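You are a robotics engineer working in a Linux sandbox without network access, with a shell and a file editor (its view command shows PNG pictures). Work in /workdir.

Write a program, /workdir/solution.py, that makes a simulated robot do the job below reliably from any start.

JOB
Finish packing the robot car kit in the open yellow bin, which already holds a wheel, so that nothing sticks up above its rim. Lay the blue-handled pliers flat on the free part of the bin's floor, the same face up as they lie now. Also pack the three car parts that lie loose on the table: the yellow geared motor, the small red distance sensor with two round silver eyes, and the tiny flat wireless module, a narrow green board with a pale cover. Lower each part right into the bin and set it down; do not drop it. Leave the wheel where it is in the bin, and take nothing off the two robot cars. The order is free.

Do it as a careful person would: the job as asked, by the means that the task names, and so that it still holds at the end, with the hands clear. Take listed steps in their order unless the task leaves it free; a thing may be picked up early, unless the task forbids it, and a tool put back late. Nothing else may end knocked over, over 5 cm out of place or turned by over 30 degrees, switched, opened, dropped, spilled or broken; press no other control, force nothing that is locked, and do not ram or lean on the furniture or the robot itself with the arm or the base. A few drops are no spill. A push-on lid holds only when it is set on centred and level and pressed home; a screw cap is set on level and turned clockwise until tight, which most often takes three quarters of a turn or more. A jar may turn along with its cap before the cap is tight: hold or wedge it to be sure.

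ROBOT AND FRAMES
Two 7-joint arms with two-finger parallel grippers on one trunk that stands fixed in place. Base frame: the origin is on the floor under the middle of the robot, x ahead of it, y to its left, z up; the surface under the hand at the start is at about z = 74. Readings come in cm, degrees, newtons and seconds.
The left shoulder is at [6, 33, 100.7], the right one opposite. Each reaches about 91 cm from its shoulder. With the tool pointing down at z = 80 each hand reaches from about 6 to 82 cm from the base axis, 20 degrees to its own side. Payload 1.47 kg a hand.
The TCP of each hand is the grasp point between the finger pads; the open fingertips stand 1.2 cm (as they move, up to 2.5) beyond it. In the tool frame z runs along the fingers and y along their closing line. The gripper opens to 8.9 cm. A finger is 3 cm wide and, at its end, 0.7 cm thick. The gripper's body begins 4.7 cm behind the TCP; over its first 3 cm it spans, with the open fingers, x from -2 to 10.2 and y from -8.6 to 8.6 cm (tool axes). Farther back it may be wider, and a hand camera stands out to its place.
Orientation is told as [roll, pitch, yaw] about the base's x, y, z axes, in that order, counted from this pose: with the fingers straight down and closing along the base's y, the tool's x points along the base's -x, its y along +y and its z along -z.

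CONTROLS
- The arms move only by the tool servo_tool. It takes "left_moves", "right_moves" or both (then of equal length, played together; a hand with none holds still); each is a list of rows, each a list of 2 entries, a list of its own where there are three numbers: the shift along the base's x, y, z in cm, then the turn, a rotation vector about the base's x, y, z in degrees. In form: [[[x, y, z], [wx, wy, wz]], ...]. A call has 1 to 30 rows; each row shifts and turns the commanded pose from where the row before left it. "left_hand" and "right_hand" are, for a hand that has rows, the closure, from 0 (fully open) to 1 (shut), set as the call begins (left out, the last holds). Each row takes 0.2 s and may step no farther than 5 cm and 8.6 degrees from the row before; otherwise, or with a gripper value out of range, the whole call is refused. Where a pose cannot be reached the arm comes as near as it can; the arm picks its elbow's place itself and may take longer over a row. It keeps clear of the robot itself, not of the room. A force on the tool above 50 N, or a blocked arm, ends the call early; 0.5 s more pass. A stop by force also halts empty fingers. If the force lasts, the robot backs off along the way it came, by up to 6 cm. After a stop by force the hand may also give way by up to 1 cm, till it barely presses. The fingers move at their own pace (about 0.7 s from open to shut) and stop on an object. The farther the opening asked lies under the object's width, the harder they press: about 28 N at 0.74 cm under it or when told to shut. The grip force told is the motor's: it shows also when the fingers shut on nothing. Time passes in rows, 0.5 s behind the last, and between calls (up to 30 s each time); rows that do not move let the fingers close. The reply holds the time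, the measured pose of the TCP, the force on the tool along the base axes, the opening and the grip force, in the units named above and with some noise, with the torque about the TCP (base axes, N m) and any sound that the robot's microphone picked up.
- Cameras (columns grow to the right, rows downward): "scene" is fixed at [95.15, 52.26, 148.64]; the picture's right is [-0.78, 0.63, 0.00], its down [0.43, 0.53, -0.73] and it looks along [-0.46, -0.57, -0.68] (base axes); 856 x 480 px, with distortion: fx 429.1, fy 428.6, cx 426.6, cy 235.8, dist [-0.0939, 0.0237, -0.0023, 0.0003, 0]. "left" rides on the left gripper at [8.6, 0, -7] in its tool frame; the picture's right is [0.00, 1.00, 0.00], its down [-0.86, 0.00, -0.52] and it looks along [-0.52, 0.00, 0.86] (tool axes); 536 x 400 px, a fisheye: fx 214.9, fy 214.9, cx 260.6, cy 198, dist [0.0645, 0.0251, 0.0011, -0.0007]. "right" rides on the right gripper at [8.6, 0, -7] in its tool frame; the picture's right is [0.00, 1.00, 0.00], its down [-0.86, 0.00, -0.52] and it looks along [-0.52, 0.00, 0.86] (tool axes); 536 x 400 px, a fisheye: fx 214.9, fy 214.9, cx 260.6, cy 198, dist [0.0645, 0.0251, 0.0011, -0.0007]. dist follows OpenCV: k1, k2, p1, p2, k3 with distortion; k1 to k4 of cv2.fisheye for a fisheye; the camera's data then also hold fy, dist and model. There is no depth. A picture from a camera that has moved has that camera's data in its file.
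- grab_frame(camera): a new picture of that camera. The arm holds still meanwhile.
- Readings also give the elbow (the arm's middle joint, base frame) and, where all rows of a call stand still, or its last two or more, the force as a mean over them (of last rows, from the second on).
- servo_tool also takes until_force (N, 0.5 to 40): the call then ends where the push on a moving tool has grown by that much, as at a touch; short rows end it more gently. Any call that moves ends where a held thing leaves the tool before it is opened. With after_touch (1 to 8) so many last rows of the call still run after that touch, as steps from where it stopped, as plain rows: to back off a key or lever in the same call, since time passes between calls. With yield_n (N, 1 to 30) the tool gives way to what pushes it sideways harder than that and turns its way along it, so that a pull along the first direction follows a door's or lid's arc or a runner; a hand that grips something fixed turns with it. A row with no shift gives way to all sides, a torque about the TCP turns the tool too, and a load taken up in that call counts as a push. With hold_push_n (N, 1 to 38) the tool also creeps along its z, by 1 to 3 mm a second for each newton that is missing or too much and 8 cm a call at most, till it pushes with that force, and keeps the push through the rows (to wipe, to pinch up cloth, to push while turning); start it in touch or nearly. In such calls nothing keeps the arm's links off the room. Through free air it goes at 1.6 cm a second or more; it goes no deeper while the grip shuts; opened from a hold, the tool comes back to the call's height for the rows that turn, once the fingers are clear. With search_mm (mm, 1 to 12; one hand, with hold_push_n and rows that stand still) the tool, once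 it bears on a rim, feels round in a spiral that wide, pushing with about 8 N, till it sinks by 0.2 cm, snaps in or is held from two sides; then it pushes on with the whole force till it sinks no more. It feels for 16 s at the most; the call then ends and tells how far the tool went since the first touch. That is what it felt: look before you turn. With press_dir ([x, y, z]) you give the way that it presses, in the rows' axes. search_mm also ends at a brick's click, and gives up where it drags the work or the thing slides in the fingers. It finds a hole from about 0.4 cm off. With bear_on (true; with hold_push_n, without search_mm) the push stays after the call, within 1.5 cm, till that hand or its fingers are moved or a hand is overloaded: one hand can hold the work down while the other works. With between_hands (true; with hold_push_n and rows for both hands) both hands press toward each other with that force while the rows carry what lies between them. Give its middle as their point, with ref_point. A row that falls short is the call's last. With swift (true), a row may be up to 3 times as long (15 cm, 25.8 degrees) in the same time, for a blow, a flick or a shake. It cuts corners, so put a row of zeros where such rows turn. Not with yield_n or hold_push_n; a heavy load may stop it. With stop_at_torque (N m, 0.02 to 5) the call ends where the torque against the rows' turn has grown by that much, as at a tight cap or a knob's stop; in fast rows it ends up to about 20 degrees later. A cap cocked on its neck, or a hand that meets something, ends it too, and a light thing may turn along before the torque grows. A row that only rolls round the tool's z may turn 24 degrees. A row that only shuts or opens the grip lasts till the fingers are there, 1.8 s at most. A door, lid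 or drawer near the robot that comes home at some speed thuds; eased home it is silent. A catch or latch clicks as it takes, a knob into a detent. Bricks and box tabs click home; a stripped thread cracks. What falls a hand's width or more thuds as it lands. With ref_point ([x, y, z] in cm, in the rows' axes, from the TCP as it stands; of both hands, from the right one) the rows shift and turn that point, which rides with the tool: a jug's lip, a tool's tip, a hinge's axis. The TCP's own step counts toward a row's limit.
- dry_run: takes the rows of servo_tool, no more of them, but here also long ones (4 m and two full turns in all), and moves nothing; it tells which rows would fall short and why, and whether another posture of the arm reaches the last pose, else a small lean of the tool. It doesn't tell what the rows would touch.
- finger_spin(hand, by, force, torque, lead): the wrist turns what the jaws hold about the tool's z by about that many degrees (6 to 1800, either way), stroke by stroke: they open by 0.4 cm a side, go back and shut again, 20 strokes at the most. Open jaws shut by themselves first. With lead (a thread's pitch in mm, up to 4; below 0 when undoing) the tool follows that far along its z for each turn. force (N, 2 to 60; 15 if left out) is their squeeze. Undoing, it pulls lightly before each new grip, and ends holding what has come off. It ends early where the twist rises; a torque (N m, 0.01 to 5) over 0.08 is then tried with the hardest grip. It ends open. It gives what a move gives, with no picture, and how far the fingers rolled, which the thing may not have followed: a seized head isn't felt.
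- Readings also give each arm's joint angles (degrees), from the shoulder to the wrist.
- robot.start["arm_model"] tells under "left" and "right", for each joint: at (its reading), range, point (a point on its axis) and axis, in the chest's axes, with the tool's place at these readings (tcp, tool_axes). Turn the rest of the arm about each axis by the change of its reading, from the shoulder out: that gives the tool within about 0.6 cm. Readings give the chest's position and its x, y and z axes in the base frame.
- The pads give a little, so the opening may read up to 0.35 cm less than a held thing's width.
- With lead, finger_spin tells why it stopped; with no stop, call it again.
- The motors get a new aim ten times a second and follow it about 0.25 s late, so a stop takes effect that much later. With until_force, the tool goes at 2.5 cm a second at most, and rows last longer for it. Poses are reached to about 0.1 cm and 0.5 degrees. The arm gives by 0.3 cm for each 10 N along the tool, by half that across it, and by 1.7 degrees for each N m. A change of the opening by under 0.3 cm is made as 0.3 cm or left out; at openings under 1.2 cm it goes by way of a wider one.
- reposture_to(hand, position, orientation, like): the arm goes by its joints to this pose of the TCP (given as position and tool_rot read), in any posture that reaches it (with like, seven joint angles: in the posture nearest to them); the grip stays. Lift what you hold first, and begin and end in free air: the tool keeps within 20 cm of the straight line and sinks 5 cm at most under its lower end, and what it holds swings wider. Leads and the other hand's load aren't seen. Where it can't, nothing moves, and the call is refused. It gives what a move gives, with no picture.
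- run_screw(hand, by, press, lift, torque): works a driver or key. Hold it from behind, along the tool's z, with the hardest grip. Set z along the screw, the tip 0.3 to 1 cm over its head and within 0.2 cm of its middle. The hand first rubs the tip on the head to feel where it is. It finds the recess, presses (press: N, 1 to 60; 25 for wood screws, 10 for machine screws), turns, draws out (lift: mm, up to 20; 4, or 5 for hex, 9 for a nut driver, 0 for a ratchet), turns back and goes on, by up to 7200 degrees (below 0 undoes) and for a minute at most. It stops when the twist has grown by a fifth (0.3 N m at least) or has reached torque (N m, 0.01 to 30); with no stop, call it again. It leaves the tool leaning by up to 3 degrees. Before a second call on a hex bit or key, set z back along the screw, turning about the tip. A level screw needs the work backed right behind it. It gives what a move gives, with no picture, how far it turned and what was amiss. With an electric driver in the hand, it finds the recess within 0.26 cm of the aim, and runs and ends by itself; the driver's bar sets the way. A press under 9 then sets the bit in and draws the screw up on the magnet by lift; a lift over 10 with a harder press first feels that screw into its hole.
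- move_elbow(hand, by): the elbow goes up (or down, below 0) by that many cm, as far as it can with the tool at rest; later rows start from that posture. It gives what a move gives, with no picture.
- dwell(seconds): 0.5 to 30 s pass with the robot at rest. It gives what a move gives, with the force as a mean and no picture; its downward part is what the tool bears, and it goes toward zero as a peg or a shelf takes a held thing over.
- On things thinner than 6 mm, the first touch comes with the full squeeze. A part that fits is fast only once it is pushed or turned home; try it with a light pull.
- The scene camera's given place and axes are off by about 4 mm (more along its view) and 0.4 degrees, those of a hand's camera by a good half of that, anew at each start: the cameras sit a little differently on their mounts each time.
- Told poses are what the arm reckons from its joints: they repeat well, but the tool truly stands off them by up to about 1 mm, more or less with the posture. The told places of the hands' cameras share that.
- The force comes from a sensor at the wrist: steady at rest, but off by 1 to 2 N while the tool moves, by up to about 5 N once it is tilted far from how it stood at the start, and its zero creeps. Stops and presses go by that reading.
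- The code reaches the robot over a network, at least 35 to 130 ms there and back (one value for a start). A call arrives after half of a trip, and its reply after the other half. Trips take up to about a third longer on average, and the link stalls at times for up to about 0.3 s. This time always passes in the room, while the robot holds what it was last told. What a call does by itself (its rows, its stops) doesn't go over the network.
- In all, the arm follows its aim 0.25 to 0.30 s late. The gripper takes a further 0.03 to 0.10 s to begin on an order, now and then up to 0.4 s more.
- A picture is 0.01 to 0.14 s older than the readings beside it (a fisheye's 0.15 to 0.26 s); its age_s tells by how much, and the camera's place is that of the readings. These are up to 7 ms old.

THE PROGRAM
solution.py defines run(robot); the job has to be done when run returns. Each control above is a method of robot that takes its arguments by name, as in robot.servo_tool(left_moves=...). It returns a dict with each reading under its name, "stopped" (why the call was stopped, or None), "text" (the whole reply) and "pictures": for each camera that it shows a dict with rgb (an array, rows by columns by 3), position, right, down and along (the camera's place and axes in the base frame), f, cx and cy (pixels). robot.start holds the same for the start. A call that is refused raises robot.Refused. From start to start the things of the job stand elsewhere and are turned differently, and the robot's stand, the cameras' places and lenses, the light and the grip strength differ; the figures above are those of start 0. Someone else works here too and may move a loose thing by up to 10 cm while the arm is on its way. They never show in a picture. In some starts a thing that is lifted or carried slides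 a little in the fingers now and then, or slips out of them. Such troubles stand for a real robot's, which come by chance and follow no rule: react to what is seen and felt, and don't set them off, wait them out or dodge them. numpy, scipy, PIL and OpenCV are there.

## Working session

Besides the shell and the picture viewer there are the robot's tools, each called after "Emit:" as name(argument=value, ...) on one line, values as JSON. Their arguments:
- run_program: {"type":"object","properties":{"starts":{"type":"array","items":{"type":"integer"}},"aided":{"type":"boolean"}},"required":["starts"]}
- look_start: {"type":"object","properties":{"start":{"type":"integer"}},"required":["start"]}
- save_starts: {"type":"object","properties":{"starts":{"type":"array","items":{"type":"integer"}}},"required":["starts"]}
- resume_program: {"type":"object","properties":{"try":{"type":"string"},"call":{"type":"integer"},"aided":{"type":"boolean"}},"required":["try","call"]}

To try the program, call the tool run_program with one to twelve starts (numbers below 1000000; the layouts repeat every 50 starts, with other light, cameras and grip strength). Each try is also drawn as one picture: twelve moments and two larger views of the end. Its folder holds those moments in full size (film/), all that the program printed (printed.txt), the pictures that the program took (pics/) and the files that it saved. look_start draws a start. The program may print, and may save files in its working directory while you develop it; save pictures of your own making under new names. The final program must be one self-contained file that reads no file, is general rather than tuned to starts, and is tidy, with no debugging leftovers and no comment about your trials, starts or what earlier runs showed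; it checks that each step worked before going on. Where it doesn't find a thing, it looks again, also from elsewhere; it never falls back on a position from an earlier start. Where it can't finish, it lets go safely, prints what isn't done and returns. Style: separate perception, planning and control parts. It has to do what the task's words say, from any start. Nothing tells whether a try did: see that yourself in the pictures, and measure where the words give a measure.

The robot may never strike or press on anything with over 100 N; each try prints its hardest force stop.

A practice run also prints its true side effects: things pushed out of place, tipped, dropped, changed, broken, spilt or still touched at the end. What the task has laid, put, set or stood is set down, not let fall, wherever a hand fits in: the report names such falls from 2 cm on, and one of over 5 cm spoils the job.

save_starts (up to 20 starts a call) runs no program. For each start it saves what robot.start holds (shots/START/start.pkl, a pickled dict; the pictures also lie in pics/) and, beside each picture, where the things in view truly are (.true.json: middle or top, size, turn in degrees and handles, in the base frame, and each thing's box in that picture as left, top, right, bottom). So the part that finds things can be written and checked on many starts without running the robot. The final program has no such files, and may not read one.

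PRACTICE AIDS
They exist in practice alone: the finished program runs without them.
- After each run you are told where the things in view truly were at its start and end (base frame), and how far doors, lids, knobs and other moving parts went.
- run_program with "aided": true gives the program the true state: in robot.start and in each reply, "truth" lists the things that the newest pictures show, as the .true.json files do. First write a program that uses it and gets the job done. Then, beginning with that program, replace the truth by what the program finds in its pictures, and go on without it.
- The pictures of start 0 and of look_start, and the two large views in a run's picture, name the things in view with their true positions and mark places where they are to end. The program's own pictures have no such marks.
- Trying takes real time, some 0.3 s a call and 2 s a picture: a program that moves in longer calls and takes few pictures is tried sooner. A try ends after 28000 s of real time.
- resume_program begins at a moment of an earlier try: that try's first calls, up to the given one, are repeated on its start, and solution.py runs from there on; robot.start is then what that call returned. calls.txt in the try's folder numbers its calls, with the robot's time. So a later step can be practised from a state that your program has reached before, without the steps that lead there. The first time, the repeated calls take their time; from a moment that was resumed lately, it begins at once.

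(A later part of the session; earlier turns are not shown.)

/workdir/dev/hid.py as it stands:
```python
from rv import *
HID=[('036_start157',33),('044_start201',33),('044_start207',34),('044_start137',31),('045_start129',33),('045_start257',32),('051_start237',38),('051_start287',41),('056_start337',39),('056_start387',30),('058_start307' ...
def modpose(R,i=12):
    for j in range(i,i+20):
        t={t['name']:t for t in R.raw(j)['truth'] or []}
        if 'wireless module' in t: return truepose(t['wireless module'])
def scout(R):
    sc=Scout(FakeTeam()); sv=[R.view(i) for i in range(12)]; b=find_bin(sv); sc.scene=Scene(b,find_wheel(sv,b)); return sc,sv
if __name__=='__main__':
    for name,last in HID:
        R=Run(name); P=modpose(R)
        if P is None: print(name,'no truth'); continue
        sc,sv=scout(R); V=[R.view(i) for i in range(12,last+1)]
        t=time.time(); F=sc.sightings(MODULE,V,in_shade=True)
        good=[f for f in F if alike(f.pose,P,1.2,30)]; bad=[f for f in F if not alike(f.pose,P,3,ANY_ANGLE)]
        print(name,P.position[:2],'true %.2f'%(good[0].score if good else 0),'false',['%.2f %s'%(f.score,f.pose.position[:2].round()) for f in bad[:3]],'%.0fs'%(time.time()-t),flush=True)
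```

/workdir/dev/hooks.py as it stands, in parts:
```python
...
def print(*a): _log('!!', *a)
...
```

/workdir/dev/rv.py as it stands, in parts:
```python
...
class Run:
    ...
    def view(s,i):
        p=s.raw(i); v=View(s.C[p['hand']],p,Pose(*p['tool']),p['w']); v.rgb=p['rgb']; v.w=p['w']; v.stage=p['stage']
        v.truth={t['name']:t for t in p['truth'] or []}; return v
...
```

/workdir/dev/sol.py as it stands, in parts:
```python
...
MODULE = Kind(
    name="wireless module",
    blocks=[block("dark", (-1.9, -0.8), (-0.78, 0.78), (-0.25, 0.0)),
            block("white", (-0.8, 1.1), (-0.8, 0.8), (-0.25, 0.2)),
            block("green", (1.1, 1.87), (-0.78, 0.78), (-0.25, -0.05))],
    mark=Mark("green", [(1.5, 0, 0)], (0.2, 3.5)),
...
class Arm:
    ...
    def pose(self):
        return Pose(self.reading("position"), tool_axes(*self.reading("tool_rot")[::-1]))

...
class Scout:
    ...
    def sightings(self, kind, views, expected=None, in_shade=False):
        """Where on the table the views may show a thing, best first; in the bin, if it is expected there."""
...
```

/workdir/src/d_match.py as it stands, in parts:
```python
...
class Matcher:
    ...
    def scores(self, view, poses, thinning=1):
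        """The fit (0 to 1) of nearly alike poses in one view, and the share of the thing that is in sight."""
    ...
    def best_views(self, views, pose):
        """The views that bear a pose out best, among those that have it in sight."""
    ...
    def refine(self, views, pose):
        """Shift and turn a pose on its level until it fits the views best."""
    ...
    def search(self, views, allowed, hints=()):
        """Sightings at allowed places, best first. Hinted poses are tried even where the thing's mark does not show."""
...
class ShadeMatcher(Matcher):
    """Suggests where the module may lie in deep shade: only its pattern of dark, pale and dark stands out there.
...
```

```bash
cd /workdir/dev; cat > hid7.py <<'EOF'
from hid import *
for name,last in [('061_start40',38),('061_start47',39),('061_start97',38),('061_start98',38)]:
    R=Run(name); P=modpose(R); sc,sv=scout(R); M=sc.matchers[MODULE]
    V=[R.view(i) for i in range(12,last+1)]
    t=M.refine(M.best_views(V,P),P)
    print(name,P.position,'true refined %.2f'%t.score,t.pose.position)
    print('  views',['%d %s %.2f'%(i+12,(v.pose.position-P.position).round(),M.scores(v,[t.pose])[0][0]) for i,v in enumerate(V) if i>=12])
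    for n in (len(V)-9,len(V)):
        F=sc.sightings(MODULE,V[:n],in_shade=True)
        print('  ',n,['%.2f %s'%(f.score,f.pose.position[:2].round()) for f in F[:6]])
        print('   shade',['%.2f %s'%(f.score,f.pose.position[:2].round()) for f in ShadeMatcher().search(V[:n],lambda p:True)[:8]], 'true %.2f'%ShadeMatcher().refine(ShadeMatcher().best_views(V[:n],t.pose),t.pose).score)
EOF
python3 hid7.py
```

```text
061_start40 [81.6  16.1  74.25] true refined 0.49 [81.82 16.33 74.25]
  views ['24 [-12.  24.  29.] 0.05', '25 [-12.  14.  24.] 0.21', '26 [-22.   4.  20.] 0.10', '27 [-12.   4.  24.] 0.00', '28 [-22. -16.  20.] 0.44', '29 [-12. -16.  20.] 0.26', '30 [-22. -26.  17.] 0.46', '31 [-12. -26.  29.] 0.21', '32 [-32. -46.  29.] 0.31', '33 [-17.   2.  17.] 0.16', '34 [-12.   7.  24.] 0.00', '35 [-23.  12.  24.] 0.01', '36 [ -9. -12.  17.] 0.25', '37 [-4. -5. 29.] 0.19', '38 [-12.  -1.  17.] 0.20']
   18 ['0.42 [79. 34.]', '0.41 [79. 34.]', '0.32 [91. 15.]', '0.31 [46. 36.]', '0.30 [81. 13.]', '0.28 [102.  16.]']
   shade ['0.69 [49. 40.]', '0.66 [46. 36.]', '0.66 [57. -4.]', '0.66 [81. 13.]', '0.65 [ 39. -25.]', '0.63 [81. 13.]', '0.62 [83. 14.]', '0.59 [ 78. -40.]'] true 0.59
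   27 ['0.40 [77. 32.]', '0.38 [92. -5.]', '0.38 [ 83. -12.]', '0.38 [90. -4.]', '0.36 [ 84. -17.]', '0.35 [70. 36.]']
   shade ['0.70 [57. -5.]', '0.67 [56. 57.]', '0.66 [46. 36.]', '0.66 [57. -4.]', '0.66 [83. 15.]', '0.65 [81. 13.]', '0.65 [ 39. -25.]', '0.65 [46.  5.]'] true 0.62
061_start47 [87.3  18.6  74.25] true refined 0.43 [87.63 18.51 74.25]
  views ['24 [-17.  21.  29.] 0.35', '25 [-17.  11.  17.] 0.30', '26 [-17.   1.  17.] 0.25', '27 [-17.  -9.  20.] 0.20', '28 [-17. -19.  17.] 0.00', '29 [-17. -29.  17.] 0.00', '30 [-17. -39.  20.] 0.04', '31 [-15. -11.  20.] 0.00', '32 [-23.  -3.  20.] 0.00', '33 [-15.  -2.  17.] 0.05', '34 [-12.  42.  29.] 0.30', '35 [-29.  16.  29.] 0.30', '36 [-15.  34.  29.] 0.51', '37 [-23. -40.  20.] 0.00', '38 [-15. -44.  29.] 0.12', '39 [-20. -29.  17.] 0.00']
   19 ['0.47 [82. 27.]', '0.44 [79. 40.]', '0.38 [ 86. -21.]', '0.36 [ 96. -13.]', '0.35 [101.  21.]', '0.34 [98. -7.]']
   shade ['0.69 [63. 14.]', '0.69 [54. 35.]', '0.67 [52. 31.]', '0.64 [64. 15.]', '0.64 [65. 14.]', '0.63 [79. 27.]', '0.62 [85. -7.]', '0.62 [62. 15.]'] true 0.62
   28 ['0.53 [79. 40.]', '0.53 [79. 40.]', '0.47 [82. 27.]', '0.44 [ 90. -54.]', '0.39 [101.  21.]', '0.38 [ 86. -21.]']
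   shade ['0.70 [54. 35.]', '0.70 [52. 31.]', '0.70 [62. 14.]', '0.67 [61. -7.]', '0.65 [60. 14.]', '0.64 [65. 14.]', '0.64 [81. 42.]', '0.64 [85. -6.]'] true 0.67
061_start97 [87.3  18.6  74.25] true refined 0.35 [87.72 18.42 74.25]
  views ['24 [-17.  11.  17.] 0.31', '25 [-17.   1.  17.] 0.14', '26 [-17.  -9.  20.] 0.19', '27 [-17. -19.  17.] 0.00', '28 [-17. -29.  20.] 0.00', '29 [-17. -39.  20.] 0.00', '30 [-15. -11.  20.] 0.00', '31 [-23.  -3.  20.] 0.00', '32 [-15.  -2.  17.] 0.00', '33 [-12.  42.  29.] 0.31', '34 [-26.  10.  17.] 0.39', '35 [-11.  36.  29.] 0.16', '36 [-18. -37.  20.] 0.02', '37 [-11. -41.  24.] 0.06', '38 [-15. -26.  17.] 0.03']
   18 ['0.42 [82. 27.]', '0.38 [79. 40.]', '0.36 [ 90. -18.]', '0.36 [81. 28.]', '0.35 [ 89. -54.]', '0.35 [83. 30.]']
   shade ['0.71 [54. 35.]', '0.70 [51. 31.]', '0.68 [54. 25.]', '0.68 [81. 27.]', '0.65 [64. 14.]', '0.65 [64. 14.]', '0.64 [62. 14.]', '0.61 [62. 15.]'] true 0.59
   27 ['0.52 [ 90. -53.]', '0.46 [79. 40.]', '0.45 [ 90. -54.]', '0.43 [82. 28.]', '0.41 [ 98. -16.]', '0.38 [ 81. -21.]']
   shade ['0.70 [51. 31.]', '0.68 [54. 25.]', '0.67 [63. 14.]', '0.67 [61. 15.]', '0.65 [63. 14.]', '0.64 [60. -7.]', '0.63 [63. 53.]', '0.59 [80. 25.]'] true 0.61
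061_start98 [81.8  24.3  74.25] true refined 0.43 [81.96 24.16 74.25]
  views ['24 [-22.  16.  29.] 0.55', '25 [-22.  -4.  20.] 0.30', '26 [-22. -24.  20.] 0.29', '27 [-12. -24.  29.] 0.00', '28 [-22. -34.  17.] 0.00', '29 [-12. -34.  29.] 0.00', '30 [-32. -54.  29.] 0.00', '31 [-19. -48.  29.] 0.00', '32 [-12. -43.  17.] 0.00', '33 [-19. -37.  20.] 0.00', '34 [ -5. -15.  29.] 0.00', '35 [-11. -24.  29.] 0.00', '36 [ -9. -41.  29.] 0.00', '37 [-38. -11.  24.] 0.00', '38 [-34.  -3.  24.] 0.32']
   18 ['0.37 [ 83. -18.]', '0.35 [91. -6.]', '0.33 [46. 36.]', '0.32 [101. -18.]', '0.30 [94. 22.]', '0.30 [79. 34.]']
   shade ['0.68 [49. 40.]', '0.67 [46. 36.]', '0.62 [ 82. -27.]', '0.62 [57. -3.]', '0.61 [ 60. -52.]', '0.59 [48.  8.]', '0.58 [ 63. -16.]', '0.57 [50.  7.]'] true 0.61
   27 ['0.38 [91. -6.]', '0.37 [78. 34.]', '0.36 [ 84. -12.]', '0.36 [94. 21.]', '0.34 [ 85. -10.]', '0.33 [ 84. -16.]']
   shade ['0.70 [47. 36.]', '0.63 [57. -2.]', '0.61 [ 63. -16.]', '0.61 [ 60. -52.]', '0.60 [ 79. -18.]', '0.58 [ 82. -19.]', '0.53 [ 78. -40.]', '0.50 [ 64. -20.]'] true 0.65
```

```bash
cd /workdir; ls; wc -l src/*.py; ls runs | tail -30; cat build.sh try.sh
```

```text
bak
build.sh
dev
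pics
runs
shots
solution.py
src
start0
truth.py
try.sh
    21 src/a_head.py
   198 src/b_geometry.py
   144 src/bb_things.py
   152 src/c_view.py
   256 src/d_match.py
    95 src/e_bin.py
   189 src/f_space.py
   646 src/g_plan.py
   687 src/h_control.py
  2388 total
058_start321
058_start326
058_start328
058_start329
058_start352
058_start362
058_start368
058_start388
059_start40
059_start41
059_start42
059_start43
059_start44
059_start45
059_start46
059_start47
059_start48
059_start49
060_start40
060_start42
060_start46
060_start47
060_start48
061_start40
061_start42
061_start47
061_start48
061_start90
061_start97
061_start98
#!/bin/bash
cd /workdir; export LC_ALL=C; cat src/[a-z]*_*.py > ${1:-dev/sol.py}
#!/bin/bash
cd /workdir; ./build.sh; cat dev/sol.py dev/hooks.py > solution.py; python3 -c "import solution"
```

```bash
cd /workdir; cat src/a_head.py src/b_geometry.py src/bb_things.py
```

```text
"""Pack the pliers, the geared motor, the distance sensor and the wireless module into the yellow bin.

The hands' cameras survey the table: they find the bin and the things, and map the room that is free. Each thing is
then looked at from close by, pinched, carried over the bin and lowered until it touches the floor. A part that lies
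where no hand fits, such as under a car, is first raked into the open with the pliers.

Parts: geometry (hand, arm, things, bin), perception (camera pictures only), planning (viewpoints, grasps, set-downs,
paths, rake strokes) and control (moves and the job itself). Lengths are in cm, angles in degrees, forces in N.
"""
import contextlib
import functools
import heapq
import itertools
from dataclasses import dataclass, field, replace

import cv2
import numpy as np
from scipy import ndimage
from scipy.optimize import minimize
from scipy.spatial.transform import Rotation

# ======================================================================================================
# Geometry
# ======================================================================================================

TABLE_Z = 74.0
FULL_OPENING = 8.9
ANY_ANGLE = 181.0
FINGERS_DOWN = np.diag([-1.0, 1.0, -1.0])
UP = np.array([0.0, 0.0, 1.0])


def turn(yaw=0.0, pitch=0.0, roll=0.0):
    return Rotation.from_euler("ZYX", [yaw, pitch, roll], degrees=True).as_matrix()


def tool_axes(yaw, tilt=0.0, lean=0.0):
    """Tool axes as columns. Tilt raises the camera's side, lean turns about the fingers' width."""
    return turn(yaw, tilt, lean) @ FINGERS_DOWN


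def tool_angles(axes):
    """Yaw, tilt and lean of the tool."""
    return Rotation.from_matrix(axes @ FINGERS_DOWN).as_euler("ZYX", degrees=True)


def wrap(angle):
    return (angle + 180.0) % 360.0 - 180.0


def bearing(vector):
    return float(np.degrees(np.arctan2(vector[1], vector[0])))


def heading(angle):
    return turn(angle)[:, 0]


def steps(low, high, spacing):
    return np.linspace(low, high, int(np.ceil(abs(high - low) / spacing - 1e-6)) + 1)


def lattice(*axes):
    return np.stack(np.meshgrid(*axes, indexing="ij"), -1).reshape(-1, len(axes)).astype(float)


def segment(a, b, spacing):
    a, b = np.asarray(a, float), np.asarray(b, float)
    return np.linspace(a, b, len(steps(0, np.linalg.norm(b - a), spacing)))


def polyline(corners, spacing):
    return np.vstack([segment(a, b, spacing) for a, b in zip(corners[:-1], corners[1:])])


def box_surface(x, y, z, spacing):
    points = lattice(*(steps(*span, spacing) for span in (x, y, z)))
    low, high = points.min(0), points.max(0)
    return points[(np.isclose(points, low) | np.isclose(points, high)).any(1)]


@dataclass
class Pose:
    """A place and axes (as columns) in the frame of whatever holds it."""
    position: np.ndarray
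    axes: np.ndarray

    def apply(self, points):
        return np.asarray(points, float) @ self.axes.T + self.position

    def inverse(self):
        return Pose(-self.position @ self.axes, self.axes.T)

    def shifted(self, shift):
        return Pose(self.position + np.asarray(shift, float), self.axes)

    def __matmul__(self, other):
        return Pose(self.apply(other.position), self.axes @ other.axes)


def angle_between(first, second):
    return np.degrees(np.arccos(np.clip(((first * second).sum() - 1) / 2, -1, 1)))


def alike(a, b, distance=0.8, angle=25.0):
    return np.linalg.norm(a.position - b.position) < distance and angle_between(a.axes, b.axes) < angle


def flat_pose(x, y, yaw, z=TABLE_Z):
    return Pose(np.array([x, y, z], float), turn(yaw))


def tip_reach(opening):
    """How far the fingertips stand beyond the TCP; the linkage pushes them out as they close."""
    return np.sqrt(5.5 ** 2 - (opening / 2 - 0.9) ** 2) - 3.0


def finger_parts(opening):
    """Point sets of the tips, shanks and links of both fingers, in the tool frame."""
    tip, inner = tip_reach(opening), opening / 2
    knuckle = np.array([0.0, 5.3 + 0.42 * opening, -3.6 - 0.25 * opening])
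    link = polyline([[0, inner + 0.2, tip - 4], [0, inner + 1.5, tip - 3.3], knuckle,
                     [0, 5.0, knuckle[2] - 2.3]], 0.7)
    parts = [box_surface((-1.5, 1.5), (inner, inner + 0.7), (tip - 1.0, tip), 0.75),
             box_surface((-1.5, 1.5), (inner, inner + 1.0), (tip - 4.0, tip - 1.0), 1.0),
             np.vstack([link + [side, 0, 0] for side in (-0.6, 0.6)])]
    return parts + [part * [1, -1, 1] for part in parts]


def body_points():
    """Surface points of the gripper's body, its camera and the wrist flange, in the tool frame."""
    parts = [box_surface((-5.7, -3.3), (-1.6, 1.6), (-11.6, -8.0), 1.2),
             lattice(steps(-2, 3, 1.7), steps(-4, 4, 1.6), [-4.6]),
             segment([3.6, 0, -11.3], [8, 0, -8.4], 0.6)]
    for z in steps(-4.6, -15.1, 1.0):
        share = (-4.6 - z) / 10.5
        back, front = -2 - 1.7 * share, 3 + 0.7 * share
        half, cut = 5.25 - 0.55 * share ** 2, 0.8 + 1.7 * share
        side = polyline([[back, 0, z], [back, half - cut, z], [back + cut, half, z], [front - cut, half, z],
                         [front, half - cut, z], [front, 0, z]], 1.3)
        parts += [side, side * [1, -1, 1]]
    for y in (-1.3, 0.0, 1.3):
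        parts.append(polyline([[7.4, y, -7.5], [9.6, y, -6.3], [10.9, y, -8.3], [8.9, y, -9.5], [7.4, y, -7.5]], 1.0))
    circle = np.array([heading(angle) for angle in range(0, 360, 20)])
    parts += [circle * 4.6 + [0, 0, z] for z in steps(-16.5, -28.5, 1.5)]
    return np.unique(np.vstack(parts).round(2), axis=0)


BODY_POINTS = body_points()


@functools.lru_cache(maxsize=None)
def hand_points(opening):
    return np.vstack(finger_parts(opening) + [BODY_POINTS])


class Kinematics:
    """One arm's chain, built from the robot's own model."""
    SHOULDER_ROOM = 26.0

    def __init__(self, start, hand):
        model = start["arm_model"][hand]
        chest = Pose(np.array(start["chest position"]), np.array(start["chest axes"]).T)
        self.at = np.radians(model["at"])
        self.low, self.high = np.radians(model["range"]).T + [[0.06], [-0.06]]
        self.high[3] = min(self.high[3], np.radians(170))
        self.points = chest.apply(model["point"])
        self.axes = np.array(model["axis"]) @ chest.axes.T
        self.axes /= np.linalg.norm(self.axes, axis=1, keepdims=True)
        self.tool = chest @ Pose(np.array(model["tcp"]),
                                 Rotation.from_matrix(np.array(model["tool_axes"]).T).as_matrix())
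        self.shoulder = self.points[0]

    def forward(self, joints):
        """The tool's pose, and a point on and the direction of each joint's axis."""
        rotation, shift = np.eye(3), np.zeros(3)
        points, axes = np.zeros((7, 3)), np.zeros((7, 3))
        for i, step in enumerate(Rotation.from_rotvec(self.axes * (joints - self.at)[:, None]).as_matrix()):
            points[i], axes[i] = rotation @ self.points[i] + shift, rotation @ self.axes[i]
            rotation = rotation @ step
            shift = points[i] - rotation @ self.points[i]
        return Pose(shift, rotation) @ self.tool, points, axes

    def tracks(self, joints, poses):
        """Whether the arm can go through the poses without a jump of its joints or a straight wrist."""
        for pose in poses:
            last, joints = joints, self.solve(pose, joints)
            if joints is None or np.abs(joints - last).max() > 0.7 or joints[5] < 0.1:
                return False
        return True

    def elbow_up(self, pose):
        """Rough joint angles for a pose, with the elbow up."""
        azimuth = bearing(pose.position - 28 * pose.axes[:, 2] - self.shoulder)
        joints = np.array([np.radians(azimuth) * self.axes[0, 2], 0.3, 0.0, 1.6, 0.0, 1.2, 0.0])
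        tool, _, axes = self.forward(joints)
        joints[6] = np.radians(wrap(tool_angles(pose.axes)[0] - tool_angles(tool.axes)[0])) * np.sign(axes[6, 2])
        return joints

    def solve(self, pose, near=None):
        """Joint angles (radians) for the pose, elbow up or near the given ones.

        None where the pose is out of reach or takes the wrist too near the other shoulder.
        """
        joints = self.elbow_up(pose) if near is None else near
        for _ in range(40):
            joints = np.clip(joints, self.low, self.high)
            tool, points, axes = self.forward(joints)
            error = np.r_[pose.position - tool.position,
                          20 * Rotation.from_matrix(pose.axes @ tool.axes.T).as_rotvec()]
            if np.linalg.norm(error) < 0.05:
                apart = np.linalg.norm(points - self.shoulder * [1, -1, 1], axis=1).min()
                return joints if apart > self.SHOULDER_ROOM else None
            jacobian = np.vstack([np.cross(axes, tool.position - points).T, 20 * axes.T])
            jacobian[:, 2] = 0.0
            step = np.linalg.solve(jacobian.T @ jacobian + 0.5 * np.eye(7), jacobian.T @ error)
            joints = joints + step * min(1.0, 0.4 / np.abs(step).max())
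        return None


@dataclass
class Block:
    colour: str
    pose: Pose
    half: np.ndarray

    def distance(self, points):
        """Signed distance of points from the block."""
        beyond = np.abs(self.pose.inverse().apply(points)) - self.half
        return np.linalg.norm(np.maximum(beyond, 0), axis=-1) + np.minimum(beyond.max(-1), 0)


def block(colour, x, y, z):
    spans = np.array([x, y, z], float)
    return Block(colour, Pose(spans.mean(1), np.eye(3)), np.ptp(spans, axis=1) / 2)


def bar(colour, a, b, width, height):
    """A block lying along the level line from a to b."""
    a, b = np.array(a, float), np.array(b, float)
    return Block(colour, Pose(np.r_[(a + b) / 2, 0.0], turn(bearing(b - a))),
                 np.array([np.linalg.norm(b - a), width, height]) / 2)


@dataclass
class Site:
    """A place to pinch a thing, in its own frame: the line to close along and the width met there.

    On one handle of the pliers, `free_side` points to the other handle. That side has to ride higher,
    or the hinge swings open. Far from their middle, only much tilted pads meet enough of the handle to bear them.
    """
    point: tuple
    across: tuple
    width: float
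    cost: float = 0.0
    free_side: tuple = None
    least_tilt: float = -90.0


@dataclass
class Mark:
    """A patch of colour that gives a thing away: where its middle may lie on the thing, and the range of its area."""
    colour: str
    points: list
    area: tuple


@dataclass(eq=False)
class Kind:
    """A thing to pack: coloured blocks about its middle, with x along its length.

    It may rest at any of the `rolls` about its length. Its outline is sampled at the `grain`, and a match that
    scores `sure` or more is beyond doubt. The `slot` is the place in the bin that leaves room for the others, with x
    counted toward the wheel's side; for the pliers it is how far their front half may reach that way.
    """
    name: str
    blocks: list
    mark: Mark
    sites: list
    rolls: tuple
    grain: float
    sure: float
    slot: tuple

    @functools.lru_cache(maxsize=None)
    def points(self, spacing=0.6):
        return np.vstack([part.pose.apply(box_surface(*np.c_[-part.half, part.half], spacing)) for part in self.blocks])

    def distance(self, points):
        return np.min([part.distance(points) for part in self.blocks], axis=0)

    def resting(self, x, y, yaw, roll, floor=TABLE_Z):
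        """Its pose when it lies on a level surface, rolled about its length."""
        axes = turn(yaw, 0, roll)
        return Pose(np.array([x, y, floor - (self.points(20.0) @ axes[2]).min()]), axes)


PLIERS = Kind(
    name="pliers",
    blocks=[part for side in (1, -1) for part in (
        bar("blue", (-8.5, 2.0 * side), (-2.6, 2.0 * side), 1.25, 1.3),
        bar("blue", (-2.6, 2.0 * side), (1.5, 1.4 * side), 1.3, 1.3),
        bar("metal", (1.5, 1.35 * side), (3.8, 0.5 * side), 0.8, 0.9))]
    + [block("metal", (3.5, 6.2), (-1.15, 1.15), (-0.8, 0.5)), block("metal", (6.2, 8.6), (-0.65, 0.65), (-0.4, 0.4))],
    mark=Mark("blue", [(-3.5, 1.9, 0), (-3.5, -1.9, 0), (-3.5, 0, 0)], (4.0, 45.0)),
    sites=[Site((along, out * side, 0), (splay * side, 1, 0), 1.44, cost, (0, -side, 0), least_tilt)
           for side in (1, -1) for along, out, splay, cost, least_tilt in (
               (-2.0, 1.92, 0.1, 0.0, -90.0), (-3.2, 1.92, 0.1, 0.4, -90.0), (-5.3, 2.0, 0.0, 2.5, 55.0))],
    rolls=(0,), grain=0.25, sure=0.77, slot=(-1.0, 0.0))
HINGE = np.array([5.0, 0.0, 0.0])
MOTOR = Kind(
    name="geared motor",
    blocks=[block("yellow", (-0.4, 3.15), (-0.92, 0.92), (-1.1, 1.1)),
            block("yellow", (-1.55, -0.4), (-0.9, 0.9), (-0.9, 0.9)),
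            block("pale", (-2.6, -1.55), (-0.75, 0.75), (-0.9, 0.9)),
            block("dark", (-3.1, -2.6), (-0.75, 0.75), (-0.85, 0.85))],
    mark=Mark("yellow", [(0.8, 0, 0)], (4.0, 22.0)),
    sites=[Site((along, 0, 0), (0, 1, 0), 1.83, cost) for along, cost in ((0.5, 0.0), (1.8, 0.5), (-0.6, 0.6))]
    + [Site((0, 0, 0), (1, 0, 0), 6.35, 1.5)],
    rolls=(0,), grain=0.15, sure=0.58, slot=(3.3, -0.3))
SENSOR = Kind(
    name="distance sensor",
    blocks=[block("red", (-2.25, 2.25), (0.45, 0.65), (-1.05, 1.05))]
    + [block("metal", (middle - 0.72, middle + 0.72), (-0.8, 0.45), (-0.7, 0.7)) for middle in (-1.0, 1.0)],
    mark=Mark("red", [(0, 0.55, 0)], (0.3, 14.0)),
    sites=[Site((0, 0, 0), (0, 1, 0), 1.6), Site((0, 0, 0), (0, 0, 1), 2.1), Site((0, 0.2, 0), (1, 0, 0), 4.5, 0.5)],
    rolls=(17, 90, -90), grain=0.12, sure=0.74, slot=(3.8, -4.2))
MODULE = Kind(
    name="wireless module",
    blocks=[block("dark", (-1.9, -0.8), (-0.78, 0.78), (-0.25, 0.0)),
            block("white", (-0.8, 1.1), (-0.8, 0.8), (-0.25, 0.2)),
            block("green", (1.1, 1.87), (-0.78, 0.78), (-0.25, -0.05))],
    mark=Mark("green", [(1.5, 0, 0)], (0.2, 3.5)),
    sites=[Site((along, 0, 0), (0, 1, 0), 1.6, cost) for along, cost in ((0.0, 0.0), (-1.15, 0.6), (1.15, 0.6))]
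    + [Site((0, 0, 0), (1, 0, 0), 3.8, 0.8)],
    rolls=(0,), grain=0.12, sure=0.56, slot=(3.8, -8.2))
KINDS = (MODULE, PLIERS, MOTOR, SENSOR)

# The bin, in a frame on the table under its middle; its low front faces -y.
RIM_HEIGHT = 12.3
FLOOR_HEIGHT = 0.4
BIN_FACES = {"side": (1, 0, 0, 7.8), "back": (0, 1, 0, 12.2), "front": (0, -1, 0, 12.2),
             "top": (0, 0, 1, 0), "foot": (0, 0, -1, 0)}
HALF_OUTLINE = [
    ((7.47, -11.74, 12.3), (7.47, 11.65, 12.3), "side", "top"),
    ((0, 11.65, 12.3), (7.47, 11.65, 12.3), "back", "top"),
    ((7.11, -11.01, 0), (7.11, 11.14, 0), "side", "foot"),
    ((0, 11.14, 0), (7.11, 11.14, 0), "back", "foot"),
    ((0, -11.01, 0), (7.11, -11.01, 0), "front", "foot"),
    ((7.11, 11.14, 0), (7.47, 11.65, 12.3), "side", "back"),
    ((7.11, -11.01, 0), (7.47, -11.74, 12.3), "side", "front"),
    ((0, -11.75, 6.36), (6.5, -11.75, 6.36), "front", "top"),
    ((6.5, -11.75, 6.36), (6.5, -11.74, 12.3), "front", "top")]
BIN_EDGES = np.array([np.multiply(edge[:2], [side, 1, 1]) for side in (1, -1) for edge in HALF_OUTLINE])
BIN_EDGE_FACES = np.array([[np.multiply(BIN_FACES[face], [side, 1, 1, 1]) for face in edge[2:]]
                           for side in (1, -1) for edge in HALF_OUTLINE])
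BIN_WALLS = [block("yellow", *spans) for spans in (
    ((6.85, 7.5), (-11.7, 11.7), (-1, 12.5)), ((-7.5, -6.85), (-11.7, 11.7), (-1, 12.5)),
    ((-7, 7), (11.0, 11.7), (-1, 12.5)), ((-7, 7), (9.3, 11.1), (9.5, 11.3)), ((-7, 7), (-11.7, -10.9), (-1, 6.8)),
    ((6.3, 7.2), (-11.7, -11.0), (-1, 12.5)), ((-7.2, -6.3), (-11.7, -11.0), (-1, 12.5)))]
WHEEL_RADIUS = 3.3
WHEEL_HEIGHT = 2.9
```

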